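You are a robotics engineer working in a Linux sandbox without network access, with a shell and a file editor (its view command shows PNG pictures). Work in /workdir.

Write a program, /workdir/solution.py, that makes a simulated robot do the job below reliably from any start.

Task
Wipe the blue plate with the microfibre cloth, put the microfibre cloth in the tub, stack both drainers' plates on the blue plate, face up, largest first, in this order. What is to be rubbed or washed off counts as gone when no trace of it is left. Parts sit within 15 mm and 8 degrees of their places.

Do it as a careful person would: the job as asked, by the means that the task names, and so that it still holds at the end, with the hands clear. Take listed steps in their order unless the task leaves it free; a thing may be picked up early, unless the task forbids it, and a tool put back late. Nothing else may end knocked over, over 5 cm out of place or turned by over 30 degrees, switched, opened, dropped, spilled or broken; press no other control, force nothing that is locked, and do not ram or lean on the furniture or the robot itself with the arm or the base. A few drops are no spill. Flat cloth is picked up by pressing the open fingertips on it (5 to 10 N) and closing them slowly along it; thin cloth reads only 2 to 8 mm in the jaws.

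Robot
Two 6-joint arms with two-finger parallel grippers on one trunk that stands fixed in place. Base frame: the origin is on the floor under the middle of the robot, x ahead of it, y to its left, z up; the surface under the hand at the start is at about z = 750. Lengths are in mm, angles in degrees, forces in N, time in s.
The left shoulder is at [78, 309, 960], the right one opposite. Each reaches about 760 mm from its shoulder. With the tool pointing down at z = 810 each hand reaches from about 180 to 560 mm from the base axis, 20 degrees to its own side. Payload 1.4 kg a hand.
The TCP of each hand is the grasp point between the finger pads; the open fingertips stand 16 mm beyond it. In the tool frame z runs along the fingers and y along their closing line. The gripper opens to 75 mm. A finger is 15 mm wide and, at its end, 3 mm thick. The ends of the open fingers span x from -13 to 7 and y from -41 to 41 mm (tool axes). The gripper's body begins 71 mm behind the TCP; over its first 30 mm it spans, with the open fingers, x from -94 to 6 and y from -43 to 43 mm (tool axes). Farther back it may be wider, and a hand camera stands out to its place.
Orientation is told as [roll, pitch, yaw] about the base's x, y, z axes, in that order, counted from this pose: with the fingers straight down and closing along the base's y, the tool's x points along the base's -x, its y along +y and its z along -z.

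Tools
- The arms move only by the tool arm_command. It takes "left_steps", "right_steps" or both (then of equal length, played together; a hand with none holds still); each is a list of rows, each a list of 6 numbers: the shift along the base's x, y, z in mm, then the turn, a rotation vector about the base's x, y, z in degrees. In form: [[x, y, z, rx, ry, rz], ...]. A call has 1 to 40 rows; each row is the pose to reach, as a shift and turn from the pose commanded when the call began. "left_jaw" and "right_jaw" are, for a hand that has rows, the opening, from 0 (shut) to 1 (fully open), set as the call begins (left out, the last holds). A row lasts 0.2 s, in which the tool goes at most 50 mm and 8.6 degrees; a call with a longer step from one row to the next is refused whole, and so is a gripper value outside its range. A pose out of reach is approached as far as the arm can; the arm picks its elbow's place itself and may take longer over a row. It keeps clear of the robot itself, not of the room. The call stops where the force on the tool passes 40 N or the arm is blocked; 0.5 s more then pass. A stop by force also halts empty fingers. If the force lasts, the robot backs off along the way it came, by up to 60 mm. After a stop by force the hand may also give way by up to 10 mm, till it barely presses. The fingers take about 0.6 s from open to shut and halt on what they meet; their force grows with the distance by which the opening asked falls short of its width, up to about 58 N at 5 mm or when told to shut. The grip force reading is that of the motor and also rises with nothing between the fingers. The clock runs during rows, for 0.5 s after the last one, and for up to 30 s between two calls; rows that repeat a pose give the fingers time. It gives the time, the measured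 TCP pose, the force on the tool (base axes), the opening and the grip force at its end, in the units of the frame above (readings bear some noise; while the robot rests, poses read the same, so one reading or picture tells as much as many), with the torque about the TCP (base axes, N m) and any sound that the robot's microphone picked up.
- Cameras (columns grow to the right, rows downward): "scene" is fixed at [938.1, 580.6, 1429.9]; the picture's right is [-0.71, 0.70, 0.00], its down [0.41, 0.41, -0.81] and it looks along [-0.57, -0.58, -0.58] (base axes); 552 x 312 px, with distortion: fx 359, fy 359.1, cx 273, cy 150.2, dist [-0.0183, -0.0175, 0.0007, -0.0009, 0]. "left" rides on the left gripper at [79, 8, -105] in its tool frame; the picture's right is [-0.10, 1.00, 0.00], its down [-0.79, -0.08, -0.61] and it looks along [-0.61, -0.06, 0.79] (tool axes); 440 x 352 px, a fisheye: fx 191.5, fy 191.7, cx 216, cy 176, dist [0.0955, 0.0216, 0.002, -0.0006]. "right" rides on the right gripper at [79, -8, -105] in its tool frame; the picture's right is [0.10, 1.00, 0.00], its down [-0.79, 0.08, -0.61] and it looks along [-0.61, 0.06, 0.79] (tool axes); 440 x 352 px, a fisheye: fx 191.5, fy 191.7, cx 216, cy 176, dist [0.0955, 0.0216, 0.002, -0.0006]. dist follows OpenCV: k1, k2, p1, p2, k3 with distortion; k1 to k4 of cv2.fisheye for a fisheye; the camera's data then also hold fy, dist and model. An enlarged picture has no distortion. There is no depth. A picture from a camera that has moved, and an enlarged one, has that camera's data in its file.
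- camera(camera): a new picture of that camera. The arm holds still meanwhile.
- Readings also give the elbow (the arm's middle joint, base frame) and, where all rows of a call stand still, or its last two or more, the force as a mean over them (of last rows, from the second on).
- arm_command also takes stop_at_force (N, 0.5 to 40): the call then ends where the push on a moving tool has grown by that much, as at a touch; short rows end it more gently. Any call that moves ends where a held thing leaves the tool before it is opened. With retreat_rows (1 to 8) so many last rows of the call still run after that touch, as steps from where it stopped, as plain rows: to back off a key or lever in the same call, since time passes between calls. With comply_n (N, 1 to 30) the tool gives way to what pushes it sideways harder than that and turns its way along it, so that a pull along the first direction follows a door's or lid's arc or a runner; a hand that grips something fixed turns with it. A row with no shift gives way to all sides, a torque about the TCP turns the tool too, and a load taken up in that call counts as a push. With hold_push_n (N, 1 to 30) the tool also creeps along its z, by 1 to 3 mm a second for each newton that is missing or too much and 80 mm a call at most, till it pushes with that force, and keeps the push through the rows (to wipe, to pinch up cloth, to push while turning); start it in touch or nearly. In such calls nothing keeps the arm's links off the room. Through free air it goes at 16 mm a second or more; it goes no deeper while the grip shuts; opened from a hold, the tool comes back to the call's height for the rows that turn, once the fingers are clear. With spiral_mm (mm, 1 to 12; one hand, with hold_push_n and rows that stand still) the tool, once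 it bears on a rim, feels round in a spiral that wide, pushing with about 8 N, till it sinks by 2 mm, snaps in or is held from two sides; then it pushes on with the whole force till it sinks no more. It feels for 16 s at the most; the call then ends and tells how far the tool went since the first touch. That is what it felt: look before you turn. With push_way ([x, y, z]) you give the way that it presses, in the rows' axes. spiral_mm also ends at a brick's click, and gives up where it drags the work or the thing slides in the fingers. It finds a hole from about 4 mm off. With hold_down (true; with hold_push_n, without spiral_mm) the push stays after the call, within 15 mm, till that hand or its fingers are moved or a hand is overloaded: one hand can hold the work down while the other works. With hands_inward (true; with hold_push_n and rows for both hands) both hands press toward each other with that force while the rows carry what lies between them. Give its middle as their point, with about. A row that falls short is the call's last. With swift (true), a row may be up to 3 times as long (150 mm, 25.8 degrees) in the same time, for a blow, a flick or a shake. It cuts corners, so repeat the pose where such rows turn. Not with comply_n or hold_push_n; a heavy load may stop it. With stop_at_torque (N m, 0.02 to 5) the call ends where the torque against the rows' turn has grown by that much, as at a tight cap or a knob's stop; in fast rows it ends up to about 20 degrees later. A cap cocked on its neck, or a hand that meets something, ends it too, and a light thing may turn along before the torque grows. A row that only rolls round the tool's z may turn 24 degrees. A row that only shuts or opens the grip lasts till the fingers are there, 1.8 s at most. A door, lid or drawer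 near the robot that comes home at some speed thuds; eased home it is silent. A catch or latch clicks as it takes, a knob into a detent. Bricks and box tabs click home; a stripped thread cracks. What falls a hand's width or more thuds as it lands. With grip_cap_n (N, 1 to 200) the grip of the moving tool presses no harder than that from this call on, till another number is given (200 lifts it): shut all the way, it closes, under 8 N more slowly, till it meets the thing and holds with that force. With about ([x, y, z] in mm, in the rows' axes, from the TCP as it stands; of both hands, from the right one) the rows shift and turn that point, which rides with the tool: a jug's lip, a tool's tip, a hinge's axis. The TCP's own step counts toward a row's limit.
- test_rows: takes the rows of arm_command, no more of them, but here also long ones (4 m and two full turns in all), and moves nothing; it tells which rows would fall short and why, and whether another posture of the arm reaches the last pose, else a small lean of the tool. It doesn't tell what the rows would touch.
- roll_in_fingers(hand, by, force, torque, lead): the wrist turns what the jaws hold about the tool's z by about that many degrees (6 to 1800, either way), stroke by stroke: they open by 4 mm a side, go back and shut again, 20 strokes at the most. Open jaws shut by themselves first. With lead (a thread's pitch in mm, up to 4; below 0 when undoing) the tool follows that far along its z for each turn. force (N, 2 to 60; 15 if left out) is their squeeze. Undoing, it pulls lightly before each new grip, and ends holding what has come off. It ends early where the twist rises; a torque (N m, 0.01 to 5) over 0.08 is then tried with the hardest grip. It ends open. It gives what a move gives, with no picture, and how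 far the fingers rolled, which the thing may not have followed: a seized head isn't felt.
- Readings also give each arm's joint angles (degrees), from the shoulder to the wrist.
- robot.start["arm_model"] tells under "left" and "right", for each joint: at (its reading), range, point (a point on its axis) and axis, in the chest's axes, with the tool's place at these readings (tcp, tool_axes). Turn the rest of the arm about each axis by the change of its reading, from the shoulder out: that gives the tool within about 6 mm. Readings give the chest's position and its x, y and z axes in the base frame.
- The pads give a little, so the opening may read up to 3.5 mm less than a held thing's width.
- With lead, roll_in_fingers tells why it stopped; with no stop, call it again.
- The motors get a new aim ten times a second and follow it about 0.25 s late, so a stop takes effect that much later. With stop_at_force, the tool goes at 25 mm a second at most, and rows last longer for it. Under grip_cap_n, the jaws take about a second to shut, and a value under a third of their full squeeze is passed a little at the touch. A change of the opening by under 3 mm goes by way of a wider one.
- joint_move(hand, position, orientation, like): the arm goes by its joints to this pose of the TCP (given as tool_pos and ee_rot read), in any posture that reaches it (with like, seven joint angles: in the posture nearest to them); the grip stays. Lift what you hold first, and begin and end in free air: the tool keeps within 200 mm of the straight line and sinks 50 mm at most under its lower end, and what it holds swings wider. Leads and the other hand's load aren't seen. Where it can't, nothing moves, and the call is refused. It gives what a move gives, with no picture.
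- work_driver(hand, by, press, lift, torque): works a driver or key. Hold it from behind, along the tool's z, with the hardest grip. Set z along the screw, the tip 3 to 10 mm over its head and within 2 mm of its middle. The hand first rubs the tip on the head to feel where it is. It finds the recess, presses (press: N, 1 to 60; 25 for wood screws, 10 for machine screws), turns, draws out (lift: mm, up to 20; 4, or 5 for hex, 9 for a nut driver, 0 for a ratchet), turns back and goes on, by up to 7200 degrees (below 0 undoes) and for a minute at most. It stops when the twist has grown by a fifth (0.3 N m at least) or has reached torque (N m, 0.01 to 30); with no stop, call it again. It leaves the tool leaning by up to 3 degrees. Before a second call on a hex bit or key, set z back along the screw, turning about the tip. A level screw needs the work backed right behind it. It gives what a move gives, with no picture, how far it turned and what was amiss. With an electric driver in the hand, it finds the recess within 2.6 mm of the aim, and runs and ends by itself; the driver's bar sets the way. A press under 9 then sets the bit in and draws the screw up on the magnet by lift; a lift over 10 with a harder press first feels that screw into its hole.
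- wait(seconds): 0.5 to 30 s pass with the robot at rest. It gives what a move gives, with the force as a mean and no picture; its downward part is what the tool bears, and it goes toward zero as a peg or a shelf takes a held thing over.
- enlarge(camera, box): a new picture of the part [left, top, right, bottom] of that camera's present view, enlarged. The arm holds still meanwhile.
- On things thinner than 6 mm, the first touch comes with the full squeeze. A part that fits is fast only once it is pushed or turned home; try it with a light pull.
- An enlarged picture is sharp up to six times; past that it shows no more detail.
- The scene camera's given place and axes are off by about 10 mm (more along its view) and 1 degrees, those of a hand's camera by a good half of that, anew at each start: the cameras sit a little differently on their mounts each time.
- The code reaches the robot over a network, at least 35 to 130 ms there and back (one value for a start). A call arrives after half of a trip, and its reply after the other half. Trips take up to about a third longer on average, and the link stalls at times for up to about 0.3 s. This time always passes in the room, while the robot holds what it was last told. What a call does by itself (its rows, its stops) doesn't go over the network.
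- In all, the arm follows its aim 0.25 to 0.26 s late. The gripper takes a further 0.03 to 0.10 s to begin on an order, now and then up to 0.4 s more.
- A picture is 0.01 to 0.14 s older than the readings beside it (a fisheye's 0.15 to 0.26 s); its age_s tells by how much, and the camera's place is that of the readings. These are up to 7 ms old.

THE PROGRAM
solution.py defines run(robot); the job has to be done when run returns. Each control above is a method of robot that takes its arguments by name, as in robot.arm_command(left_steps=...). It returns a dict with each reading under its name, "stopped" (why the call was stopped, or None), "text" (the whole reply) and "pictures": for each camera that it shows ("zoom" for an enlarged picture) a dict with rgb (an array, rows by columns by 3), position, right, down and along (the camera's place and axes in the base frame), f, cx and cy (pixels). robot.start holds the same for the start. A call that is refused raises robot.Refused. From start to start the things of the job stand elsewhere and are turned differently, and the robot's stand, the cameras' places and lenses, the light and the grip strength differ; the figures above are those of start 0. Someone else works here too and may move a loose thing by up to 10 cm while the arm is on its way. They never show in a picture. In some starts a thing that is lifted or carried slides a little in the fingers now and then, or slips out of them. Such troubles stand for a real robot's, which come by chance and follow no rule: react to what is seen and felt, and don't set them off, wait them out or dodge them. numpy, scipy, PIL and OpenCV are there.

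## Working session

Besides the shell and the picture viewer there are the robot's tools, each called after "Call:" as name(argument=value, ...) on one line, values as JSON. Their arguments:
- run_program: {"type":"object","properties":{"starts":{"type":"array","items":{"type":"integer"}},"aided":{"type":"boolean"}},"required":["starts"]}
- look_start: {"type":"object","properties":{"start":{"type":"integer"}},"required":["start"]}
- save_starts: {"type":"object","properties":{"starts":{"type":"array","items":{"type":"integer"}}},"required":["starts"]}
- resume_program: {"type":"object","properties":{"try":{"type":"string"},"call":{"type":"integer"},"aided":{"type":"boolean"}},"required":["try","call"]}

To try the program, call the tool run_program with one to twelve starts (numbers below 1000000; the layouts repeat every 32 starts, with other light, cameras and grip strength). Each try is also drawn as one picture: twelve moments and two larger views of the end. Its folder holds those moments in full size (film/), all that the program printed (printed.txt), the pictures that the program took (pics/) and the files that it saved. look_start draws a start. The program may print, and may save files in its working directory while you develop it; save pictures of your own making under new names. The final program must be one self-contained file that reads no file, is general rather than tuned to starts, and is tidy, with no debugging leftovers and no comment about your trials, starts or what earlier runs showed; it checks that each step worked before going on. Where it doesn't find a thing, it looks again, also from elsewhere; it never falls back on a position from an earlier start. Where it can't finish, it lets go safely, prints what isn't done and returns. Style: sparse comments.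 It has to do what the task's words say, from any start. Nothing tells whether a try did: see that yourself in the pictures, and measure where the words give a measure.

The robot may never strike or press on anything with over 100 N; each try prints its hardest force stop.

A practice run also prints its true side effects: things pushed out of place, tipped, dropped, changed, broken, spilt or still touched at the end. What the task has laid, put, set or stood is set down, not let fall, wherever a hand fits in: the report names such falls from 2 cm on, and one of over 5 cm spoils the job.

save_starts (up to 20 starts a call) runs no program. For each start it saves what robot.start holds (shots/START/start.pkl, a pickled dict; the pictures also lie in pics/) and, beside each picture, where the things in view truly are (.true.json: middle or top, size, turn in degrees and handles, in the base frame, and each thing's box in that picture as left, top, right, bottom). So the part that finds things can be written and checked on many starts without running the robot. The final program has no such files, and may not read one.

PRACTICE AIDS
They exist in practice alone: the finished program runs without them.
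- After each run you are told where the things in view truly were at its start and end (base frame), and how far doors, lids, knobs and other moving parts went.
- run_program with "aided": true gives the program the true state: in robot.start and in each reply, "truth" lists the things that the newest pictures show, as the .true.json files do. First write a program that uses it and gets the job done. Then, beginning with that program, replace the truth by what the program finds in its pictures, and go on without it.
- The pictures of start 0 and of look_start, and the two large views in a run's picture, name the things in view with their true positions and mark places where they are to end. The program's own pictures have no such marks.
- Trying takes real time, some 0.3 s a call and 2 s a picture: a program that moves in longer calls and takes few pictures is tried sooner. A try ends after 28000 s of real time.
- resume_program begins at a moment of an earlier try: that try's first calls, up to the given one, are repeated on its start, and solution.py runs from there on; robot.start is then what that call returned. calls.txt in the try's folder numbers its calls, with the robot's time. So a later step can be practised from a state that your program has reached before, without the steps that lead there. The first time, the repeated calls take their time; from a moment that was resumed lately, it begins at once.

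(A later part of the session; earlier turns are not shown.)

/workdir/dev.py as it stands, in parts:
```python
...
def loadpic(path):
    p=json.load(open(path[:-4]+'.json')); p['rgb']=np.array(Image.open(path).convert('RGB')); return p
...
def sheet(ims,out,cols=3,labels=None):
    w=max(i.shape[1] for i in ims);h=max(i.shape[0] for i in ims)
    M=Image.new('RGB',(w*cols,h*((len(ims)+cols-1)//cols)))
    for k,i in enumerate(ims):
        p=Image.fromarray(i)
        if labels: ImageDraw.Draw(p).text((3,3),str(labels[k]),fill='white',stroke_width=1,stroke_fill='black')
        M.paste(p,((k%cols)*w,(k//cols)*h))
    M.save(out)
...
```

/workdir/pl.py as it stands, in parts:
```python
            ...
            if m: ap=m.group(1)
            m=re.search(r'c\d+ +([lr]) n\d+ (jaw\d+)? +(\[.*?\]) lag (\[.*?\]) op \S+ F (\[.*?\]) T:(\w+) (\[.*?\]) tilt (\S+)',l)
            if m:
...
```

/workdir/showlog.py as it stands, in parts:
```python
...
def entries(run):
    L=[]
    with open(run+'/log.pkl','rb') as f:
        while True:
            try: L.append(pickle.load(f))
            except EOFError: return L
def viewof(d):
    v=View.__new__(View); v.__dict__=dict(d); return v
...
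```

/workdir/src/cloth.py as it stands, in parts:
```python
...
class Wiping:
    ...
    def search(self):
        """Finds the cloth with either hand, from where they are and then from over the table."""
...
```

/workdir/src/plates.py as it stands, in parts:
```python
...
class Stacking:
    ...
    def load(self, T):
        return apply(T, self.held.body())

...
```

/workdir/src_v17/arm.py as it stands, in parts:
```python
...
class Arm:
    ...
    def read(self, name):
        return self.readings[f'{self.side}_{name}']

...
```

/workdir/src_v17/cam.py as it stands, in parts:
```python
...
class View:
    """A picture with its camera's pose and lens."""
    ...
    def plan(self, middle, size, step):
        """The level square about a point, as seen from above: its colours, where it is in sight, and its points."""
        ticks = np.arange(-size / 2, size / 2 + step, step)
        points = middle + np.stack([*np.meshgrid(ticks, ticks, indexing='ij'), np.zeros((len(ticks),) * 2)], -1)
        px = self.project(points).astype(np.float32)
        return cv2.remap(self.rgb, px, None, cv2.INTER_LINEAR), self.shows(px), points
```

```bash
cd /workdir && grep -h "cling#\|< crumbs" runs/034_*/trace.txt | cut -c1-110 | awk '{$1=$2="";print}' | paste -sd' ' | fold -w 220; echo; sed -n '/> wipe/,/> pick/p' runs/034_start44/trace.txt | grep -v "fit#\|> face\|> mark\|overview\|withdraw" | cut -c1-170 | head -75
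```

```text
  < crumbs 0   cling#43 right False ['0.05/0.94', '0.08/0.94']   cling#49 left False ['0.08/1.00', '0.11/1.00']   < crumbs 0   cling#16 right False ['0.06/1.00', '0.15/1.00']   cling#22 left True ['0.57/1.00', '0.08/1.00
']   < crumbs 0   cling#16 right False ['0.03/0.95', '0.00/0.95']   cling#22 left False ['0.09/0.98', '0.11/0.97']   < crumbs 0   cling#16 right False ['0.29/0.92', '0.00/0.95']   cling#23 left False ['0.17/0.98', '0.00/
0.95']   cling#35 left False ['0.08/1.00', '0.08/0.98']   < crumbs 0   cling#17 right False ['0.23/0.95', '0.09/0.97']   cling#23 left False ['0.25/1.00', '0.00/1.00']   < crumbs 0   cling#16 right False ['0.03/0.98', '0
.12/0.98']   cling#22 left True ['0.72/1.00', '0.28/1.00']

  81.8 c71  > wipe right
  81.8 c71    < stance lean 15 bearing 40
  85.0 c72   r n12   [445.   9. 958.] lag [ -5.   5. -18.] op 14.7 F [-10.  -9.  -5.] T:cloth [446.0, 10.0, 924.0] top 984.0 blue [440.0, 10.0] 
  85.0 c73    < has_moved False
  87.8 c74   r n10   [442.  19. 794.] lag [-2. -5. -8.] op 14.7 F [ 0. -0.  4.] T:cloth [442.0, 19.0, 779.0] top 821.0 blue [440.0, 10.0] 
  93.2 c75   r n24  push [459.  31. 783.] lag [-19. -18.  12.] op 14.7 F [-6. -4.  8.] T:cloth [458.0, 34.0, 777.0] top 826.0 blue [440.0, 10.0] 
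 101.8 c76   r n40  push [441.  23. 782.] lag [-1. -9.  0.] op 14.7 F [-1.  0.  9.] T:cloth [439.0, 30.0, 776.0] top 824.0 blue [440.0, 10.0] 
 110.3 c77   r n40  push [442.   1. 782.] lag [-2. 12.  0.] op 14.7 F [ 4.  3. 10.] T:cloth [441.0, 8.0, 776.0] top 821.0 blue [440.0, 10.0] 
 111.9 c78   r n5   [414. -18. 825.] lag [28. 19. 47.] op 14.7 F [-0. -1. -3.] T:cloth [412.0, -9.0, 800.0] top 850.0 blue [440.0, 10.0] 
 113.7 c79   r n6   [443.  14. 955.] lag [ -3.  -0. -15.] op 14.3 F [-11. -11.  -5.] T:cloth [445.0, 16.0, 920.0] top 982.0 blue [440.0, 10.0] 
 113.7 c79  > aside right
 115.9 c80   r n8   [ 487. -164.  933.] lag [ 2. -6.  7.] op 14.3 F [11.  5.  1.] T:cloth [491.0, -156.0, 896.0] top 959.0 blue [440.0, 10.0] 
 115.9 c80  > crumbs left
 115.9 c83   zoom#41
 115.9 c83   < crumbs 0
 115.9 c83   < stance lean 5 bearing 39
 118.5 c84  r n8   [431.  -3. 947.] lag [-2.  6. -7.] op 13.6 F [-8. -8. -4.] T:cloth [435.0, 0.0, 910.0] top 974.0 blue [440.0, 10.0] 
 118.5 c85   < has_moved False
 121.2 c86  r n9   [432.   6. 809.] lag [-3. -3. -7.] op 13.6 F [2. 1. 2.] T:cloth [433.0, 5.0, 787.0] top 831.0 blue [440.0, 10.0] 
 121.2 c86  > lay right 
 122.5 c87   r n2 jaw75  [429.   5. 805.] lag [3. 1. 4.] op 74.9 F [-6. -4.  1.] T:cloth [434.0, 4.0, 783.0] top 831.0 blue [440.0, 10.0] 
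 124.7 c88   r n8   [429.   4. 929.] lag [-0.  0. 11.] op 74.9 F [6. 4. 0.] T:cloth [433.0, 5.0, 782.0] top 830.0 blue [440.0, 10.0] 
 124.7 c88   > clings right
 124.7 c89    < clings False
 124.7 c89   cling#43 right False ['0.05/0.94', '0.08/0.94']
 124.7 c89  > take
 124.7 c89    < stance lean 5 bearing -39
 127.5 c90   r n11   [ 279. -246. 1028.] lag [ 1. -4. -8.] op 74.9 F [4. 3. 4.] T:cloth [433.0, 5.0, 782.0] top 830.0 blue [440.0, 10.0] 
 130.0 c91     l n9 jaw75  [503. 260. 939.] lag [ 6. -3. -1.] op 74.9 F [-8. -0. -2.] T:cloth [433.0, 5.0, 782.0] top 830.0 blue [440.0, 10.0] 
 133.0 c94    l n9   [415.  12. 938.] lag [-5. -0. -1.] op 74.9 F [-6.  5. -2.] T:cloth [433.0, 5.0, 782.0] top 830.0 blue [440.0, 10.0] 
 133.0 c95   patch#46 (19521, array([423.8,  -4.4, 778. ])) T:cloth [433.0, 5.0, 782.0] top 830.0 blue [440.0, 10.0]
 133.0 c95    < stance lean 5 bearing -40
 134.5 c96   l n4   [425.  -4. 851.] lag [-1. -1. -3.] op 74.9 F [-11.   8.  -2.] T:cloth [432.0, 5.0, 782.0] top 828.0 blue [440.0, 10.0] 
 134.5 c97   patch#47 (27837, array([423.5,   6.1, 778. ])) T:cloth [432.0, 5.0, 782.0] top 828.0 blue [440.0, 10.0]
 136.4 c98   l n6   [427.  -6. 801.] lag [ -3.   2. -13.] op 74.9 F [ 5. -2.  4.] T:cloth [433.0, 6.0, 776.0] top 807.0 blue [440.0, 10.0] 
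 138.2 c99   l n6  push [427.  -6. 799.] lag [-1. -0.  3.] op 74.9 F [0. 0. 6.] T:cloth [434.0, 7.0, 776.0] top 807.0 blue [440.0, 10.0] 
 143.5 c100  l n2 jaw0  [432.  -4. 798.] lag [-4. -2.  1.] op 19.6 F [-4.  4.  6.] T:cloth [431.0, -2.0, 777.0] top 811.0 blue [440.0, 10.0] 
 145.1 c101  l n5   [426.  -5. 865.] lag [ 6.  1. 23.] op 17.8 F [ 4. -2. -1.] T:cloth [422.0, -5.0, 829.0] top 876.0 blue [440.0, 10.0] 
 147.2 c102  l n5   [420.  -3. 933.] lag [ 4. -2.  7.] op 17.5 F [ 6. -4.  2.] T:cloth [418.0, -6.0, 897.0] top 948.0 blue [440.0, 10.0] 
 147.2 c102  < stance lean 15 bearing 15
 150.3 c103 l n12   [568. 248. 942.] lag [ 3.  8. -2.] op 15.4 F [13. -3.  2.] T:cloth [571.0, 243.0, 903.0] top 967.0 blue [440.0, 10.0] 
 150.3 c104  < has_moved False
 153.3 c105 l n9   [577. 259. 821.] lag [ -6.  -3. -19.] op 15.4 F [ 1. -1.  2.] T:cloth [577.0, 254.0, 788.0] top 841.0 blue [440.0, 10.0] 
 153.3 c105 > lay left 
 154.7 c106  l n2 jaw75  [576. 259. 817.] lag [1. 0. 4.] op 74.9 F [-0. -0.  2.] T:cloth [579.0, 251.0, 776.0] top 813.0 blue [440.0, 10.0] 
 156.9 c107  l n8   [569. 260. 923.] lag [ 2. -4. 17.] op 74.9 F [ 3.  0. -1.] T:cloth [580.0, 249.0, 775.0] top 813.0 blue [440.0, 10.0] 
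 156.9 c107  > clings left
 156.9 c108   < clings False
 156.9 c108  cling#49 left False ['0.08/1.00', '0.11/1.00']
 156.9 c108 > in_tub left
 158.3 c109   l n4   [517. 255. 945.] lag [-0. -0. -5.] op 74.9 F [9. 1. 1.] T:cloth [580.0, 249.0, 775.0] top 813.0 blue [440.0, 10.0] 
 158.3 c110  patch#51 (14364, array([566.3, 249.4, 795. ])) T:cloth [580.0, 249.0, 775.0] top 813.0 blue [440.0, 10.0]
 158.3 c110  < in_tub True
 158.3 c110 > let_go
 158.3 c110 > pick left
```

```bash
cd /workdir && sed -n '1,/> wipe/p' runs/034_start44/trace.txt | grep -v "> face\|> mark\|overview\|withdraw" | cut -c1-190 | head -64; echo ------; grep -v "fit#\|> face\|> mark\|overview\|withdraw" runs/034_start53/trace.txt | sed -n '/> in_tub/,$p' | cut -c1-150 | grep "> \|< \|!!" | head -30
```

```text
   0.0 c0   > survey
   1.6 c1    l n5 jaw75  [ 280.  170. 1020.] lag [-0.  0.  0.] op 74.9 F [ 3. -0.  3.] T:cloth [577.0, -221.0, 767.0] top 800.0 blue [440.0, 10.0] 
   1.6 c1    fit#0 survey 0.81 [0.8 0.8 0.9 0.8 0.7 0.9] x [ 0.5  1.1 -0.9  0.4 -0.6  0.5] 
   3.6 c2    r n5 jaw75  [ 280. -169. 1021.] lag [ 0. -1. -1.] op 74.9 F [3. 0. 1.] T:cloth [577.0, -221.0, 767.0] top 800.0 blue [440.0, 10.0] 
   3.6 c2    fit#1 survey 0.84 [0.8 0.8 0.8 0.9 0.9 0.9] x [ 0.  -0.2  1.6  0.3 -0.  -0. ] 
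   3.6 c3    fit#2 survey 0.88 [0.9] x [-0.6  0.4 -0.  -0.   0.  -0.  -0.4  0.2 -0. ] 
   3.6 c4    fit#3 survey 0.85 [0.9 0.8 0.7 0.8 0.9] x [-0.1 -0.2  0.1  0.   0.  -0.4  0.   0.1  0.3] 
   3.6 c5    fit#4 survey 0.81 [0.8 0.9 0.8 0.8] x [ 0.7 -0.6 -0.1 -0.   0.   0.2 -0.3  0.3 -0.5] 
   3.6 c6    fit#5 survey 0.66 [0.7] x [-0.1  0.1  0.1 -0.   0.  -0.2 -0.4  0.4 -0.1] 
   3.6 c7    fit#6 survey 0.90 [1.] x [-0.2 -0.1  0.4 -0.3  0.  -0.1 -0.3  0.   0. ] 
   3.6 c7   > take
   3.6 c8    patch#7 None T:cloth [577.0, -221.0, 767.0] top 800.0 blue [440.0, 10.0]
   3.6 c9    patch#8 (18855, array([ 560.1, -201.3,  778. ])) T:cloth [577.0, -221.0, 767.0] top 800.0 blue [440.0, 10.0]
   3.6 c9     < stance lean 10 bearing 11
   7.4 c10   l n4   [ 279.  249. 1023.] lag [ 1.  1. -3.] op 74.9 F [ 2. -2.  4.] T:cloth [577.0, -221.0, 767.0] top 800.0 blue [440.0, 10.0] 
   9.6 c11     r n8 jaw75  [408.  -5. 934.] lag [ 0.  6. -3.] op 74.9 F [-6. -5. -3.] T:cloth [577.0, -221.0, 767.0] top 800.0 blue [440.0, 10.0] 
   9.6 c12    fit#9 take/mark 0.90 [1.] x [ 0.2 -0.1  0.1  0.1  0.2 -0.4  0.1  0.2 -0. ] 
  12.2 c14    r n8   [ 550. -187.  897.] lag [ 1. -7. -0.] op 74.9 F [-3.  0.  0.] T:cloth [577.0, -221.0, 767.0] top 800.0 blue [440.0, 10.0] 
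  12.2 c15   patch#11 (3411, array([ 521.5, -207.4,  778. ])) T:cloth [577.0, -221.0, 767.0] top 800.0 blue [440.0, 10.0]
  13.5 c16    r n3   [ 513. -202.  887.] lag [-1.  1.  9.] op 74.9 F [9. 3. 2.] T:cloth [577.0, -221.0, 767.0] top 800.0 blue [440.0, 10.0] 
  13.5 c17   patch#12 None T:cloth [577.0, -221.0, 767.0] top 800.0 blue [440.0, 10.0]
  13.5 c17   !! take Trouble('the cloth is not in sight')
  15.6 c18   r n7   [ 506. -203.  980.] lag [ 0. -0. -8.] op 74.9 F [-8. -2. -5.] T:cloth [577.0, -221.0, 767.0] top 800.0 blue [440.0, 10.0] 
  15.6 c18  > take
  15.6 c19   patch#13 (7047, array([ 556.2, -207.3,  778. ])) T:cloth [577.0, -221.0, 767.0] top 800.0 blue [440.0, 10.0]
  15.6 c19    < stance lean 10 bearing 11
  17.9 c20     r n8 jaw75  [411.  -1. 926.] lag [-2.  2.  5.] op 74.9 F [6. 5. 2.] T:cloth [577.0, -221.0, 767.0] top 800.0 blue [440.0, 10.0] 
  17.9 c21    fit#14 take/mark 0.90 [1.] x [-0.  -0.1 -0.  -0.  -0.  -0.  -0.  -0.   0. ] 
  20.5 c23    r n8   [ 545. -197.  903.] lag [ 2. -3. -6.] op 74.9 F [2. 2. 1.] T:cloth [577.0, -221.0, 767.0] top 800.0 blue [440.0, 10.0] 
  20.5 c24   patch#16 (4689, array([ 604.5, -218.2,  778. ])) T:cloth [577.0, -221.0, 767.0] top 800.0 blue [440.0, 10.0]
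  21.8 c25    r n3   [ 574. -213.  881.] lag [ 1. -1. 13.] op 74.9 F [14.  4.  1.] T:cloth [577.0, -221.0, 767.0] top 800.0 blue [440.0, 10.0] 
  21.8 c26   patch#17 (4392, array([ 533.5, -237.3,  778. ])) T:cloth [577.0, -221.0, 767.0] top 800.0 blue [440.0, 10.0]
  23.0 c27    r n3   [ 531. -230.  900.] lag [-6. -0. -3.] op 74.9 F [13.  2.  1.] T:cloth [577.0, -221.0, 767.0] top 800.0 blue [440.0, 10.0] 
  23.0 c28   patch#18 None T:cloth [577.0, -221.0, 767.0] top 800.0 blue [440.0, 10.0]
  23.0 c28   !! take Trouble('the cloth is not in sight')
  25.1 c29   r n7   [ 518. -233.  992.] lag [ 5.  2. -9.] op 74.9 F [-10.  -0.  -5.] T:cloth [577.0, -221.0, 767.0] top 800.0 blue [440.0, 10.0] 
  25.1 c29  > take
  25.1 c30   patch#19 (4149, array([589.2, 353.7, 778. ])) T:cloth [577.0, -221.0, 767.0] top 800.0 blue [440.0, 10.0]
  25.1 c30    !! stance Trouble('no room for the right hand')
  27.6 c31   r n9   [ 281. -251. 1019.] lag [-1.  1.  1.] op 74.9 F [ 4. -1.  4.] T:cloth [577.0, -221.0, 767.0] top 800.0 blue [440.0, 10.0] 
  30.0 c32     l n9 jaw75  [399.  43. 950.] lag [ 1. -5. -2.] op 74.9 F [-6.  5. -3.] T:cloth [577.0, -221.0, 767.0] top 800.0 blue [440.0, 10.0] 
  30.0 c33    fit#20 take/mark 0.88 [0.9] x [ 0.2  0.3 -0.1  0.1 -0.3  0.7  0.1 -0.3 -0. ] 
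  33.4 c35    l n11   [552. 325. 909.] lag [-1.  8. -2.] op 74.9 F [ 1. -0.  0.] T:cloth [577.0, -221.0, 767.0] top 800.0 blue [440.0, 10.0] 
  33.4 c36   patch#22 (4113, array([758.6, 391.1, 778. ])) T:cloth [577.0, -221.0, 767.0] top 800.0 blue [440.0, 10.0]
  35.3 c37    l n6   [673. 376. 884.] lag [ 2. -1.  1.] op 74.9 F [-8. -3.  0.] T:cloth [577.0, -221.0, 767.0] top 800.0 blue [440.0, 10.0] 
  35.3 c38   patch#23 (6273, array([757.9, 384. , 778. ])) T:cloth [577.0, -221.0, 767.0] top 800.0 blue [440.0, 10.0]
  35.3 c38    !! stance Trouble('no room for the left hand')
  35.3 c38   !! take Trouble('no room for the left hand')
  37.5 c39   l n7   [654. 373. 942.] lag [-3. -1. 18.] op 74.9 F [-9. -2. -5.] T:cloth [577.0, -221.0, 767.0] top 800.0 blue [440.0, 10.0] 
  37.5 c39  > take
  37.5 c40   patch#24 (4302, array([601.5, 361.3, 778. ])) T:cloth [577.0, -221.0, 767.0] top 800.0 blue [440.0, 10.0]
  37.5 c40    !! stance Trouble('no room for the right hand')
  41.0 c41     l n14 jaw75  [406.  38. 958.] lag [ -5.  -2. -10.] op 74.9 F [ 7. -6.  2.] T:cloth [577.0, -221.0, 767.0] top 800.0 blue [440.0, 10.0] 
  41.0 c42    fit#25 take/mark 0.88 [0.9] x [ 0.1  0.1 -0.  -0.  -0.   0.5 -0.  -0.  -0. ] 
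  44.2 c44    l n11   [556. 337. 914.] lag [ 7.  3. -6.] op 74.9 F [-9.  0. -1.] T:cloth [577.0, -221.0, 767.0] top 800.0 blue [440.0, 10.0] 
  44.2 c45   patch#27 (4617, array([752.8, 403.7, 778. ])) T:cloth [577.0, -221.0, 767.0] top 800.0 blue [440.0, 10.0]
  46.2 c46    l n6   [670. 385. 886.] lag [-0.  0. -1.] op 74.9 F [-9. -2. -0.] T:cloth [577.0, -221.0, 767.0] top 800.0 blue [440.0, 10.0] 
  46.2 c47   patch#28 (5544, array([756.1, 394.3, 778. ])) T:cloth [577.0, -221.0, 767.0] top 800.0 blue [440.0, 10.0]
  46.2 c47    !! stance Trouble('no room for the left hand')
  46.2 c47   !! take Trouble('no room for the left hand')
  48.3 c48   l n7   [651. 383. 946.] lag [-2. -2. 16.] op 74.9 F [-3. -1. -3.] T:cloth [577.0, -221.0, 767.0] top 800.0 blue [440.0, 10.0] 
  48.3 c48  > take
  48.3 c49   patch#29 (4293, array([606.4, 363.4, 778. ])) T:cloth [577.0, -221.0, 767.0] top 800.0 blue [440.0, 10.0]
  48.3 c49    !! stance Trouble('no room for the right hand')
------
 107.7 c60  > in_tub left
 109.4 c62   < in_tub True
 109.4 c62  > let_go
 109.4 c62  > pick left
 124.4 c74  > place left
 124.4 c75    < sight_held centre [ -1.4 -35.7  90.1] slope 19.8 pivot -0.8 depth 24.1
 124.4 c75    < approach (-30, np.float64(18.5))
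 129.8 c77    < sight_held centre [ -1.6 -35.4  90.1] slope 19.5 pivot -1.0 depth 24.2
 131.5 c79    < sight_held centre [ -1.6 -35.4  90.1] slope 19.5 pivot -1.0 depth 24.3
 134.3 c81   > release left 
 139.8 c84  > misfit left
 139.8 c85   < misfit [-10.1   4.4  -0. ] top-under [10.1 -4.4  7. ] n [ 0.4 -0.1] top z 785.5 T:ename [ 10.  -5. 772.] tilt 0
 139.8 c85  > nudge left 
 139.8 c85    < stance lean 10 bearing -29
 143.7 c86   > misfit left
 143.7 c87    < misfit [-10.1   5.1  -0. ] top-under [10.1 -5.1  6.9] n [ 0.4 -0.4] top z 785.4 T:ename [ 10.  -5. 772.] tilt 0
 143.7 c87    < stance lean 10 bearing -29
 152.8 c94  > misfit left
 152.8 c95   < misfit [-7.9  3.7 -0. ] top-under [ 7.9 -3.7  6.7] n [ 0.1 -0.2] top z 785.2 T:ename [  8.  -4. 772.] tilt 0
 152.8 c95  > nudge left 
 152.8 c95    < stance lean 10 bearing -29
 154.2 c96   > misfit left
 154.2 c97    < misfit [-7.8  3.5 -0. ] top-under [ 7.8 -3.5  6.7] n [ 0. -0.] top z 785.2 T:ename [  8.  -4. 772.] tilt 0
 154.2 c97    < stance lean 10 bearing -29
 163.4 c104 > misfit left
 163.4 c105  < misfit [-7.4  3.4 -0. ] top-under [ 7.4 -3.4  6.7] n [ 0.  -0.1] top z 785.2 T:ename [  8.  -3. 772.] tilt 0
 163.4 c105 > nudge left 
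 163.4 c105   < stance lean 10 bearing -29
 164.7 c106  > misfit left
 164.7 c107   < misfit [-7.2  3.3 -0. ] top-under [ 7.2 -3.3  6.7] n [-0.1  0. ] top z 785.2 T:ename [  8.  -3. 772.] tilt 0
```

```bash
cd /workdir && cat showlog.py | head -30; grep -h "patch#" runs/016_start44/trace.txt | head -5 | cut -c1-100; python3 showlog.py 0.9 "034_start44:[7,8,11,12,19,23]" 
```

```text
import sys,pickle,numpy as np,cv2
from dev import *
def entries(run):
    L=[]
    with open(run+'/log.pkl','rb') as f:
        while True:
            try: L.append(pickle.load(f))
            except EOFError: return L
def viewof(d):
    v=View.__new__(View); v.__dict__=dict(d); return v
def render(e,scale,mask=False):
    name,d,sets=e; v=viewof(d); im=v.rgb.copy()
    if mask: im[~v.clear]=im[~v.clear]//2+np.array([40,0,0],np.uint8)
    k=scale*440/im.shape[1]; im=cv2.resize(im,None,fx=k,fy=k,interpolation=cv2.INTER_CUBIC)
    for ps,c in list(zip(sets,((255,255,255),(0,255,255))))[:1]:
        for p in ps:
            for u,w in v.project(p):
                if abs(u)<5000 and abs(w)<5000: cv2.circle(im,(int((u+.5)*k),int((w+.5)*k)),1,(255,0,0),-1)
    return im
if __name__=='__main__':
    scale=float(sys.argv[1]); ims=[];lab=[]
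    for a in sys.argv[2:]:
        run,sel=a.split(':',1); L=entries('runs/'+run)
        for k in np.atleast_1d(eval(f'np.arange(len(L))[{sel}]')):
            ims.append(render(L[k],scale)); lab.append(f'{run} {k} {L[k][0]}')
    sheet(ims,'pics/a.png',min(len(ims),int(1800/(440*scale))),lab)
   3.6 c8    patch#7 (3168, array([ 527.9, -195.7,  778. ])) 
  11.7 c14   patch#10 (4311, array([ 588. , -226.5,  778. ])) 
  13.0 c16   patch#11 (4437, array([ 589. , -228.2,  778. ])) 
  79.4 c46   patch#18 (21051, array([440.8, -17.5, 778. ])) 
 105.4 c60   patch#21 (15831, array([564.4, 260.3, 795. ])) 
```

View /workdir/pics/a.png

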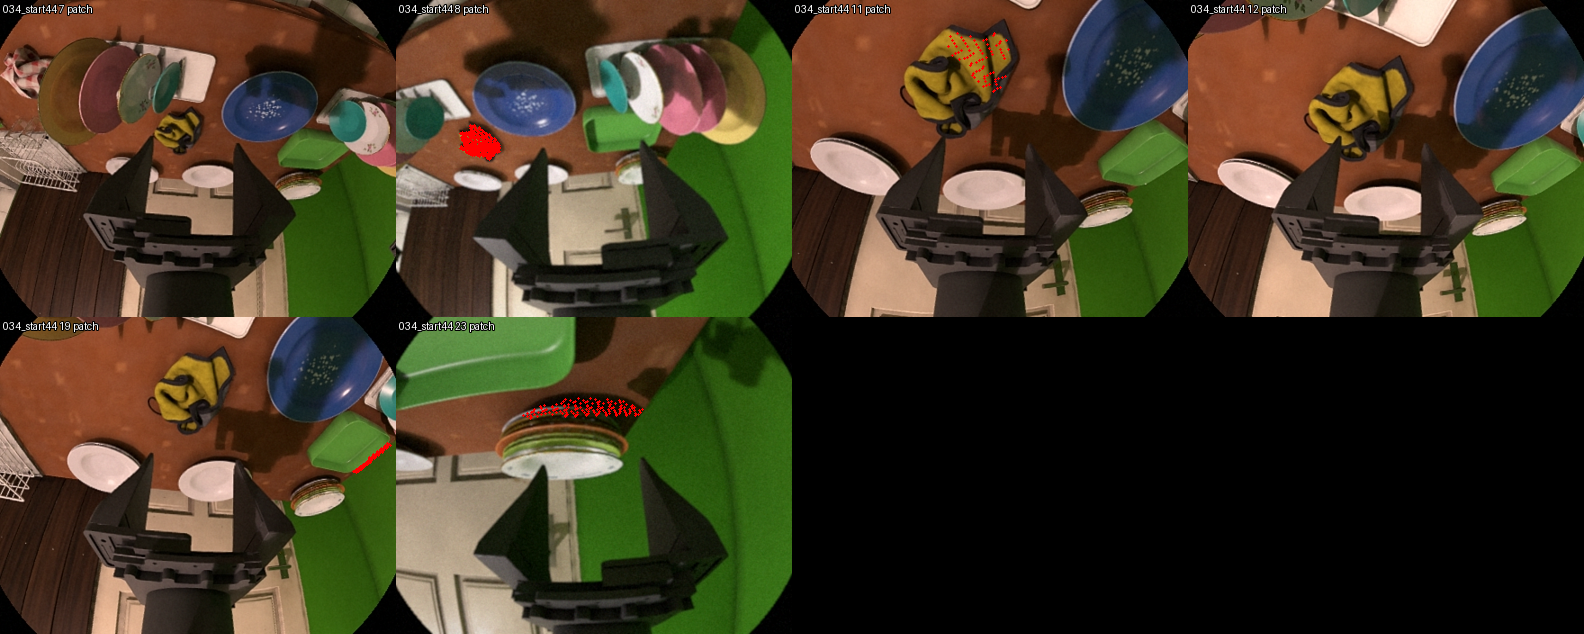

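```bash
cd /workdir && ls shots | wc -l && cat > cast.py <<'E'
import glob,sys
from dev import *
np.set_printoptions(precision=2,suppress=True)
rows=[]
for d in sorted(glob.glob('runs/016_*')+glob.glob('runs/019_*')+glob.glob('runs/01[2-5]_*')):
    s=int(d.split('start')[1])
    if any(r[0]==s for r in rows): continue
    for side in ('left','right'):
        fs=sorted(glob.glob(f'{d}/pics/00[2-4]_{side}.png'))
        if not fs: continue
        v=View(loadpic(fs[0]))
        rgb,shown,P=v.plan([480,0,750],900,3)
        rgb=cv2.GaussianBlur(rgb,(0,0),1)+1.0
        m=shown&(np.abs(P[...,0]-480)<170)
        c=rgb[m]; gr=c[:,1]/c[:,0]; bg=c[:,2]/c[:,1]
        t=c[(gr<0.8)&(bg<0.9)&(bg>0.4)]; t=np.median(t/t[:,1:2],0),np.median(t[:,1])
        y=c[(bg<0.35)&(gr>0.6)&(gr<1.2)&(c[:,1]>50)&(np.abs(P[m][:,0]-600)<110)&(np.abs(P[m][:,1]+250)<170)]
        y=(np.median(y[:,1]/y[:,0]),np.median(y[:,2]/y[:,1]),len(y)) if len(y)>30 else (np.nan,np.nan,0)
        im=cv2.GaussianBlur(v.rgb,(0,0),1.5).reshape(-1,3)+1.0
        lo=im.min(1); w=im[(lo>np.percentile(lo,97))]; w=w.mean(0)
        f=(v.rgb[262:300,170:270].reshape(-1,3)+1.0).mean(0)
        rows.append((s,side,1/t[0][0],t[0][2],t[1],*y[:2],w[1]/w[0],w[2]/w[1],w[1],f[1]/f[0],f[2]/f[1],f[1]))
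A=np.array([r[2:] for r in rows]); names='tab_gr tab_bg tab_g y_gr y_bg w_gr w_bg w_g f_gr f_bg f_g'.split()
print(len(A))
for n,c in zip(names,A.T): print(n,np.nanpercentile(c,[0,10,50,90,100]))
for n,k in (('tab',0),('white',5),('finger',8)):
    print(n,'y_gr/ref',np.nanpercentile(A[:,3]/A[:,k],[0,10,50,90,100]),'tab/ref',np.nanpercentile(A[:,0]/A[:,k],[0,10,50,90,100]))
print([r[:2] for r,a in zip(rows,A) if a[3]<0.82])
E
python3 cast.py
```

```text
33
56
tab_gr [0.52 0.6  0.62 0.64 0.65]
tab_bg [0.58 0.6  0.64 0.67 0.68]
tab_g [ 50.  59.  73.  85. 117.]
y_gr [0.77 0.87 0.9  0.95 0.98]
y_bg [0.14 0.22 0.26 0.29 0.31]
w_gr [0.85 0.96 0.98 1.01 1.02]
w_bg [0.89 0.91 0.95 0.99 1.02]
w_g [171.7  192.8  219.46 240.91 254.01]
f_gr [0.84 0.93 0.97 1.02 1.07]
f_bg [0.77 0.79 0.84 0.9  0.94]
f_g [ 35.28  42.71  59.96 102.88 131.27]
tab y_gr/ref [1.44 1.45 1.47 1.49 1.54] tab/ref [1. 1. 1. 1. 1.]
white y_gr/ref [0.89 0.91 0.93 0.95 0.97] tab/ref [0.61 0.62 0.63 0.64 0.65]
finger y_gr/ref [0.88 0.9  0.94 0.97 0.98] tab/ref [0.59 0.61 0.64 0.65 0.66]
[(44, 'right')]
```

```bash
cd /workdir && cat > cast2.py <<'E'
import glob,sys,re
from showlog import *
np.set_printoptions(precision=2,suppress=True)
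def balance(rgb):
    c=cv2.GaussianBlur(rgb,(0,0),1.5).reshape(-1,3)+1.0
    w=c[c.min(1)>=np.percentile(c.min(1),97)].mean(0); return w.mean()/w
def patch(v,height,gain,new):
    v=viewof(v.__dict__)
    if new: v.rgb=np.clip(v.rgb*gain,0,255).astype(np.uint8)
    rgb,shown,points=v.plan([500,0,height],1100,3)
    r,g,b=np.moveaxis(cv2.GaussianBlur(rgb,(0,0),1)+1.0,-1,0)
    even=(g>(0.78 if new else 0.76)*r)&(g<1.25*r)
    yellow=even&(b<(0.45 if new else 0.55)*g); grey=even&(g<85)&(b<(1.25 if new else 1.2)*g)
    mask=shown&(yellow|grey)&(np.abs(points[...,0]-520)<260)
    mask=cv2.morphologyEx(mask.astype(np.uint8),cv2.MORPH_CLOSE,np.ones((3,3)))
    mask=cv2.morphologyEx(mask,cv2.MORPH_OPEN,np.ones((5,5)))
    n,l=cv2.connectedComponents(mask)
    votes=np.bincount(l.ravel(),(mask*(1+4*yellow)).ravel(),n)
    p=(l==votes.argmax())&(mask>0)
    if not p.any(): return 0,0,0,np.full(2,np.nan)
    d=cv2.distanceTransform(p.astype(np.uint8),cv2.DIST_L2,3)[p]
    s=np.sort(votes)[::-1]*9
    return p.sum()*9,s[0],s[1] if n>1 else 0,np.average(points[p],0,d)[:2]
out=[]
for d in sorted(glob.glob('runs/01[3-8]_*')+glob.glob('runs/034_*')):
    try: L=entries(d)
    except Exception: continue
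    if len(L)<3 or not L[0][0].startswith('survey'): continue
    gains=[balance(L[k][1]['rgb']) for k in (0,1)]
    tr=open(d+'/trace.txt').read()
    for k,e in enumerate(L):
        if e[0]!='patch': continue
        v=viewof(e[1]); side=int(np.allclose(v.f,L[1][1]['f']) and np.allclose(v.c,L[1][1]['c']))
        if np.allclose(L[0][1]['f'],L[1][1]['f']) and np.allclose(L[0][1]['c'],L[1][1]['c']):
            sides=[m for m in re.findall(r' ([lr]) n\d+',tr[:tr.index(f'patch#{k} ')])]; side=int(sides[-1]=='r')
            if k<10: side=int(k==7 or L[k-1][0]!='patch')
        h=e[2][0][0,2] if e[2] and len(e[2][0]) else 778
        o,n=patch(v,h,None,0),patch(v,h,gains[side],1)
        m=re.search(rf'patch#{k} .*T:cloth \[([-\d.]+), ([-\d.]+)',tr); t=np.array([float(m[1]),float(m[2])]) if m else np.full(2,np.nan)
        out.append((d[5:],k,side,o,n,t))
pickle.dump(out,open('cast2.pkl','wb'))
print(len(out))
for d,k,side,o,n,t in out:
    if not np.linalg.norm(o[3]-n[3])<10 or n[1]<25000 or n[2]>9000: print(d,k,side,'old',o[0],o[3].round(),'new',n[0],int(n[1]),int(n[2]),n[3].round(),t)
print(np.percentile([n[0] for *_,n,t in out],[5,10,50,90]),np.percentile([n[2] for *_,n,t in out],[50,90,99,100]))
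E
python3 cast2.py | cut -c1-130 | head -70
```

```text
Traceback (most recent call last):
  File "/workdir/cast2.py", line 37, in <module>
    h=e[2][0][0,2] if e[2] and len(e[2][0]) else 778
      ~~~~~~~^^^^^
TypeError: list indices must be integers or slices, not tuple
```

```bash
cd /workdir && sed -i 's/h=e\[2\]\[0\]\[0,2\] if e\[2\] and len(e\[2\]\[0\]) else 778/h=np.reshape(e[2][0],(-1,3))[0,2] if e[2] and len(e[2][0]) else 778/' cast2.py && python3 cast2.py | cut -c1-130 | head -60
```

```text
173
013_start11 7 1 old 18837 [ 560. -220.] new 18594 62838 16272 [ 560. -219.] [ 577. -221.]
013_start11 12 1 old 17505 [ 573. -223.] new 17442 62370 11097 [ 573. -223.] [ 577. -221.]
013_start11 25 0 old 10773 [606. 244.] new 10503 46071 22770 [604. 244.] [599. 247.]
013_start18 7 1 old 17019 [ 621. -213.] new 17037 56565 30420 [ 622. -212.] [ 627. -221.]
013_start18 25 0 old 12852 [630. 242.] new 12771 51759 24120 [630. 242.] [645. 258.]
013_start21 12 1 old 18288 [ 618. -168.] new 17631 63099 10467 [ 618. -168.] [ 627. -171.]
013_start27 26 0 old 13356 [617. 178.] new 13338 61506 16677 [618. 178.] [637. 164.]
013_start30 7 1 old 17289 [ 566. -305.] new 17064 57024 18189 [ 565. -304.] [ 577. -321.]
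013_start30 12 1 old 16965 [ 562. -312.] new 16758 58194 12942 [ 561. -314.] [ 577. -321.]
013_start30 28 0 old 12879 [583. 165.] new 12276 43236 20169 [583. 165.] [605. 165.]
013_start9 7 1 old 17334 [ 623. -161.] new 17505 62901 33624 [ 623. -161.] [ 627. -171.]
016_start41 7 1 old 19134 [ 624. -162.] new 18576 59040 24435 [ 623. -162.] [nan nan]
016_start41 10 1 old 17640 [ 614. -174.] new 17469 62217 15561 [ 616. -171.] [nan nan]
016_start42 7 1 old 15957 [ 609. -249.] new 15885 50949 9207 [ 609. -248.] [nan nan]
016_start42 10 1 old 17964 [ 623. -263.] new 18090 64278 9855 [ 623. -263.] [nan nan]
016_start42 20 0 old 14292 [622. 222.] new 13662 48438 18441 [620. 221.] [nan nan]
016_start43 7 1 old 19593 [ 559. -221.] new 18783 63387 17352 [ 559. -221.] [nan nan]
016_start43 10 1 old 18045 [ 571. -224.] new 17604 63180 10368 [ 571. -224.] [nan nan]
016_start43 22 0 old 14796 [558. 280.] new 14661 67329 20655 [558. 280.] [nan nan]
016_start44 7 1 old 3168 [ 528. -196.] new 18162 65106 16128 [ 565. -213.] [nan nan]
016_start44 10 1 old 4311 [ 588. -227.] new 16956 61740 7551 [ 564. -227.] [nan nan]
016_start44 11 1 old 4437 [ 589. -228.] new 18045 67113 4419 [ 574. -230.] [nan nan]
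016_start44 21 0 old 15831 [564. 260.] new 15453 73233 18801 [564. 261.] [nan nan]
016_start45 7 1 old 18225 [ 553. -217.] new 17649 59733 27693 [ 553. -216.] [nan nan]
016_start45 18 0 old 22428 [457.  -1.] new 17856 71928 1305 [447. -15.] [nan nan]
016_start45 21 0 old 12177 [552. 250.] new 11718 46926 11376 [552. 250.] [nan nan]
016_start46 7 1 old 20439 [ 613. -165.] new 19170 64458 21294 [ 611. -162.] [nan nan]
016_start46 10 1 old 19242 [ 624. -182.] new 18819 66339 10503 [ 624. -182.] [nan nan]
016_start46 18 0 old 20682 [473.  44.] new 13455 46683 6714 [462.  16.] [nan nan]
016_start46 21 0 old 10530 [621. 324.] new 10476 42372 14931 [621. 324.] [nan nan]
016_start47 7 1 old 19116 [ 616. -172.] new 18963 69183 16353 [ 615. -172.] [nan nan]
016_start47 20 0 old 12159 [601. 305.] new 11835 47943 9081 [600. 305.] [nan nan]
016_start48 21 0 old 11250 [597. 181.] new 11169 46593 17154 [597. 181.] [nan nan]
016_start49 7 1 old 17154 [ 566. -219.] new 17046 58338 30645 [ 566. -219.] [nan nan]
016_start49 24 0 old 14040 [566. 273.] new 13716 64188 11961 [565. 273.] [nan nan]
016_start50 7 1 old 18729 [ 622. -210.] new 17739 56475 11547 [ 619. -207.] [nan nan]
016_start50 20 0 old 12870 [606. 240.] new 13059 36315 23490 [606. 240.] [nan nan]
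016_start52 7 1 old 18378 [ 563. -221.] new 18468 63360 18972 [ 563. -221.] [nan nan]
016_start52 10 1 old 16578 [ 560. -217.] new 16677 60561 15525 [ 561. -217.] [nan nan]
016_start52 20 0 old 12195 [562. 256.] new 11367 46935 14733 [560. 254.] [nan nan]
017_start10 7 1 old 17253 [ 612. -252.] new 16794 55530 11484 [ 612. -250.] [ 627. -271.]
017_start10 10 1 old 17649 [ 621. -256.] new 17415 61335 10089 [ 621. -258.] [ 627. -271.]
017_start10 15 1 old 19719 [ 615. -255.] new 19728 79704 11259 [ 616. -255.] [ 628. -277.]
017_start10 27 0 old 9648 [608. 223.] new 9117 43461 19071 [607. 221.] [630. 216.]
017_start12 7 1 old 18612 [ 564. -213.] new 18585 65493 32256 [ 565. -213.] [ 577. -221.]
017_start12 10 1 old 15741 [ 560. -237.] new 15660 64620 13878 [ 560. -237.] [ 577. -221.]
017_start12 11 1 old 16902 [ 569. -228.] new 16929 64269 9225 [ 568. -228.] [ 577. -221.]
017_start12 12 1 old 16272 [ 556. -237.] new 16200 63612 18189 [ 556. -237.] [ 577. -221.]
017_start12 13 1 old 16929 [ 568. -228.] new 16875 63711 18252 [ 564. -230.] [ 577. -221.]
017_start12 14 1 old 16875 [ 574. -225.] new 16650 63522 14382 [ 572. -225.] [ 577. -221.]
017_start12 26 0 old 11601 [572. 259.] new 11421 36909 19125 [572. 259.] [587. 254.]
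017_start13 7 1 old 18225 [ 555. -220.] new 18711 62595 14436 [ 555. -217.] [ 577. -221.]
017_start13 10 1 old 17118 [ 571. -233.] new 17613 63297 9009 [ 571. -232.] [ 577. -221.]
017_start13 11 1 old 20556 [ 601. -222.] new 20412 77328 11196 [ 594. -225.] [ 577. -221.]
017_start13 21 0 old 19476 [450. -38.] new 19152 71676 16254 [452. -38.] [433. -21.]
017_start13 28 0 old 11907 [589. 253.] new 11754 53298 19530 [588. 254.] [588. 253.]
017_start15 7 1 old 18990 [ 614. -172.] new 18747 67275 18927 [ 614. -172.] [ 627. -171.]
018_start12 7 1 old 18576 [ 564. -213.] new 18594 65106 28800 [ 564. -213.] [ 577. -221.]
018_start12 10 1 old 18792 [ 574. -228.] new 18792 66924 9378 [ 575. -228.] [ 577. -221.]
```

```bash
cd /workdir && cat > cast3.py <<'E'
import re,sys
from showlog import *
def balance(rgb):
    c=cv2.GaussianBlur(rgb,(0,0),1.5).reshape(-1,3)+1.0
    w=c[c.min(1)>=np.percentile(c.min(1),97)].mean(0); return w.mean()/w
ims=[];lab=[]
for d,k,side in eval(sys.argv[1]):
    L=entries('runs/'+d); v=viewof(L[k][1]); v.rgb=np.clip(v.rgb*balance(L[side][1]['rgb']),0,255).astype(np.uint8)
    rgb,shown,points=v.plan([500,0,778],1100,3)
    r,g,b=np.moveaxis(cv2.GaussianBlur(rgb,(0,0),1)+1.0,-1,0)
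    even=(g>0.78*r)&(g<1.25*r); yellow=even&(b<0.45*g); grey=even&(g<85)&(b<1.25*g)
    ok=shown&(np.abs(points[...,0]-520)<260)
    o=np.where(ok[...,None],rgb,rgb//3); m=o.copy(); m[ok&grey]=(0,255,255); m[ok&yellow]=(255,0,255)
    ims.append(np.vstack([o[90:290],m[90:290]])); lab.append(f'{d} {k}')
sheet(ims,'pics/a.png',4,lab)
E
python3 cast3.py "[('013_start9',7,1),('013_start18',25,0),('016_start46',18,0),('016_start45',18,0),('016_start41',10,1),('016_start50',20,0),('034_start44',19,1),('034_start44',23,0)]"
```

```text
(no output)
```

View /workdir/pics/a.png

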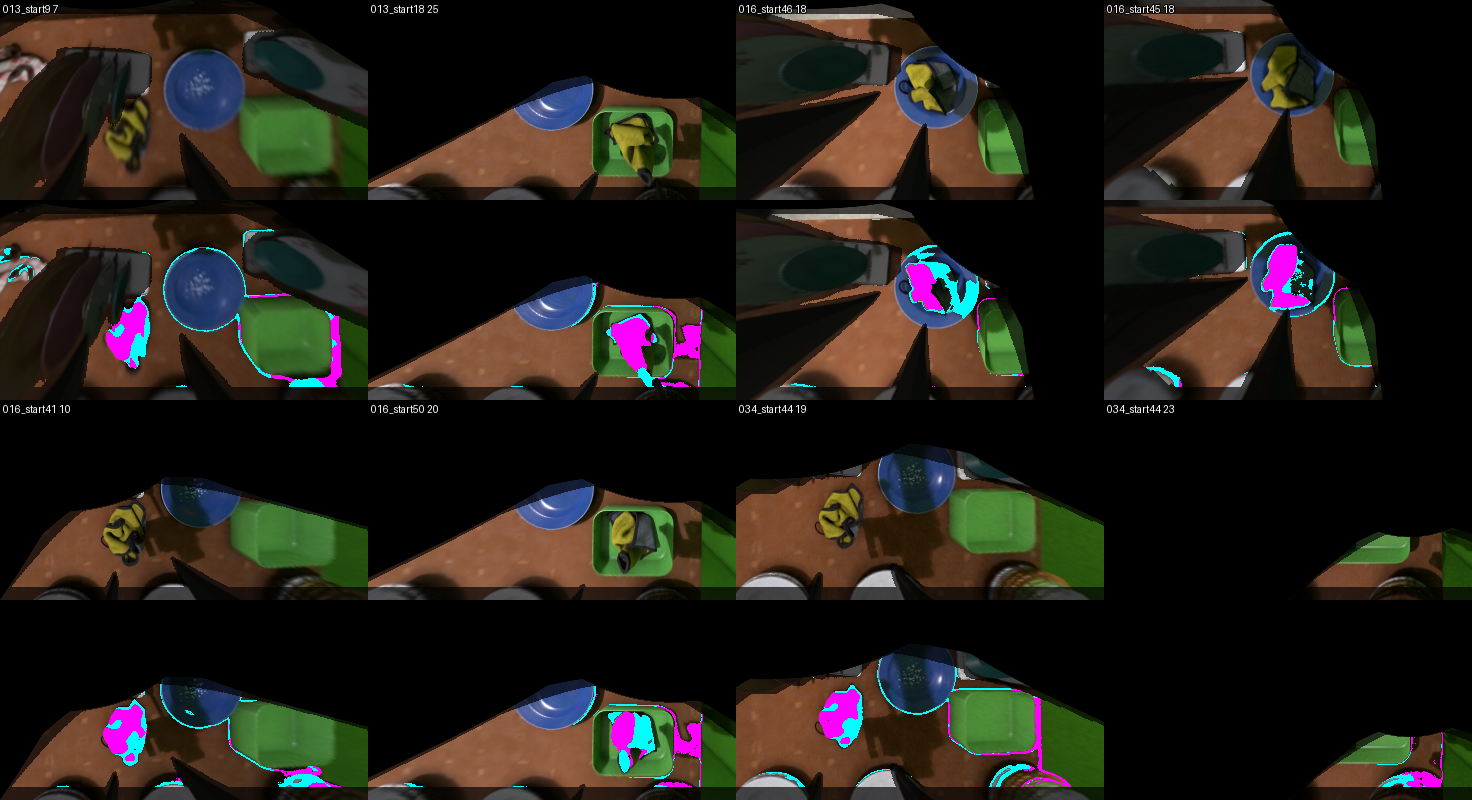

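```bash
cd /workdir && cat > cast4.py <<'E'
import re,sys
from showlog import *
np.set_printoptions(precision=1,suppress=True)
def balance(rgb):
    c=cv2.GaussianBlur(rgb,(0,0),1.5).reshape(-1,3)+1.0
    w=c[c.min(1)>=np.percentile(c.min(1),97)].mean(0); return w.mean()/w
D=[];cache={}
for d,k,side,o,n,t in pickle.load(open('cast2.pkl','rb')):
    if d not in cache: cache={d:entries('runs/'+d)}
    L=cache[d]; e=L[k]; v=viewof(e[1]); v.rgb=np.clip(v.rgb*balance(L[side][1]['rgb']),0,255).astype(np.uint8)
    h=np.reshape(e[2][0],(-1,3))[0,2] if e[2] and len(e[2][0]) else 778
    rgb,shown,points=v.plan([500,0,h],1100,3)
    D.append((d,k,cv2.GaussianBlur(rgb,(0,0),1),shown&(np.abs(points[...,0]-520)<260),h,t,o))
P=points[...,:2]
for bl,dark in ((1.25,85),(1.45,85),(1.45,110),(1.7,110)):
    R=[]
    for d,k,rgb,ok,h,t,o in D:
        r,g,b=np.moveaxis(rgb+1.0,-1,0)
        even=(g>0.78*r)&(g<1.25*r); yellow=even&(b<0.5*g); grey=even&(g<dark)&(b<bl*g)
        mask=cv2.morphologyEx((ok&(yellow|grey)).astype(np.uint8),cv2.MORPH_CLOSE,np.ones((3,3)))
        mask=cv2.morphologyEx(mask,cv2.MORPH_OPEN,np.ones((5,5)))
        n,l=cv2.connectedComponents(mask)
        votes=np.bincount(l.ravel(),(mask*(1+10*(yellow&(g-b>35)))).ravel(),n)*9
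        p=(l==votes.argmax())&(mask>0); s=np.sort(votes)[::-1]
        c=np.average(P[p],0,cv2.distanceTransform(p.astype(np.uint8),cv2.DIST_L2,3)[p]) if p.any() else np.full(2,np.nan)
        R.append((s[0],s[1] if n>1 else 0,np.linalg.norm(c-t),np.linalg.norm(o[3]-t),p.sum()*9))
    R=np.array(R); true=R[:,0]>30000
    print(bl,dark,'best',np.percentile(R[true,0],[0,2,10,50]),'second',np.percentile(R[true,1],[50,90,100]),'err',np.nanpercentile(R[true,2],[50,90,97,100]),'old',np.nanpercentile(R[true,3],[50,90,97,100]))
    if bl==1.45 and dark==85: print([(D[i][0],D[i][1],int(R[i,0]),int(R[i,2]) if R[i,2]==R[i,2] else None) for i in np.where(~true|(R[:,2]>35))[0]])
E
python3 cast4.py
```

```text
1.25 85 best [ 33840.   70411.7  90363.6 116577. ] second [ 4383.  31638.6 61938. ] err [ 15.5  26.2  48.9 584.3] old [ 16.7  44.7  63.1 585.2]
1.45 85 best [ 33840.   70411.7  90543.6 116649. ] second [ 4662.  31638.6 61938. ] err [ 15.2  26.2  49.4 584.3] old [ 16.7  44.7  63.1 585.2]
[('013_start27', 7, 90594, 54), ('017_start10', 12, 88452, 54), ('034_start44', 22, 1908, 601), ('034_start44', 23, 6192, 629), ('034_start44', 27, 4329, 653), ('034_start44', 28, 6354, 633), ('034_start44', 29, 33840, 584), ('034_start44', 32, 6291, 634), ('034_start44', 33, 6138, 629), ('034_start59', 7, 78453, 55), ('034_start60', 20, 95193, 42)]
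1.45 110 best [ 33840.   70411.7  91404.  116829. ] second [ 5175.  31649.4 63486. ] err [ 14.9  26.   50.  584.3] old [ 16.7  44.7  63.1 585.2]
1.7 110 best [ 33840.   70411.7  91407.6 116829. ] second [ 5328.  31649.4 63486. ] err [ 14.9  26.   50.2 584.3] old [ 16.7  44.7  63.1 585.2]
```

```bash
cd /workdir && python3 - <<'E'
s=open('cast4.py').read()
s=s.replace("((1.25,85),(1.45,85),(1.45,110),(1.7,110))","((1.45,85),(1.45,100))")
s=s.replace("votes=np.bincount(l.ravel(),(mask*(1+10*(yellow&(g-b>35)))).ravel(),n)*9","depth=cv2.distanceTransform(mask,cv2.DIST_L2,3); votes=np.bincount(l.ravel(),(depth*(1+4*(yellow&(b<0.4*g)&(g>45)))).ravel(),n)")
s=s.replace("true=R[:,0]>30000","true=~(R[:,2]>200)").replace("np.where(~true|(R[:,2]>35))","np.where(~true|(R[:,1]>4000)|(R[:,0]<20000))").replace("int(R[i,0]),","int(R[i,0]),int(R[i,1]),")
open('cast4.py','w').write(s)
E
python3 cast4.py
```

```text
1.45 85 best [ 6075.6 18272.1 24849.  46624.9] second [1173.3 3393.7 5961.9] err [15.1 26.1 38.8 55. ] old [ 16.5  38.6  62.1 582.8]
[('013_start18', 7, 44670, 4464, 9), ('013_start9', 7, 46817, 5914, 10), ('016_start45', 7, 50666, 4921, None), ('016_start49', 7, 45774, 5597, None), ('017_start10', 27, 17658, 1557, 23), ('017_start12', 7, 55048, 5961, 14), ('017_start12', 12, 34519, 5222, 26), ('017_start13', 20, 19703, 2001, 27), ('018_start12', 7, 55940, 4941, 15), ('034_start44', 8, 46464, 4937, 25), ('034_start44', 22, 496, 477, 601), ('034_start44', 23, 2305, 0, 629), ('034_start44', 24, 6075, 4469, 32), ('034_start44', 27, 1257, 0, 653), ('034_start44', 28, 2376, 0, 633), ('034_start44', 29, 4031, 3302, 584), ('034_start44', 32, 2531, 180, 634), ('034_start44', 33, 1897, 0, 629), ('034_start44', 34, 7802, 4838, 11), ('034_start59', 7, 13997, 0, 55)]
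1.45 100 best [ 6075.6 18309.1 24849.  46801.4] second [1432.6 3754.9 6440.4] err [14.9 25.3 39.3 54.9] old [ 16.5  38.6  62.1 582.8]
```

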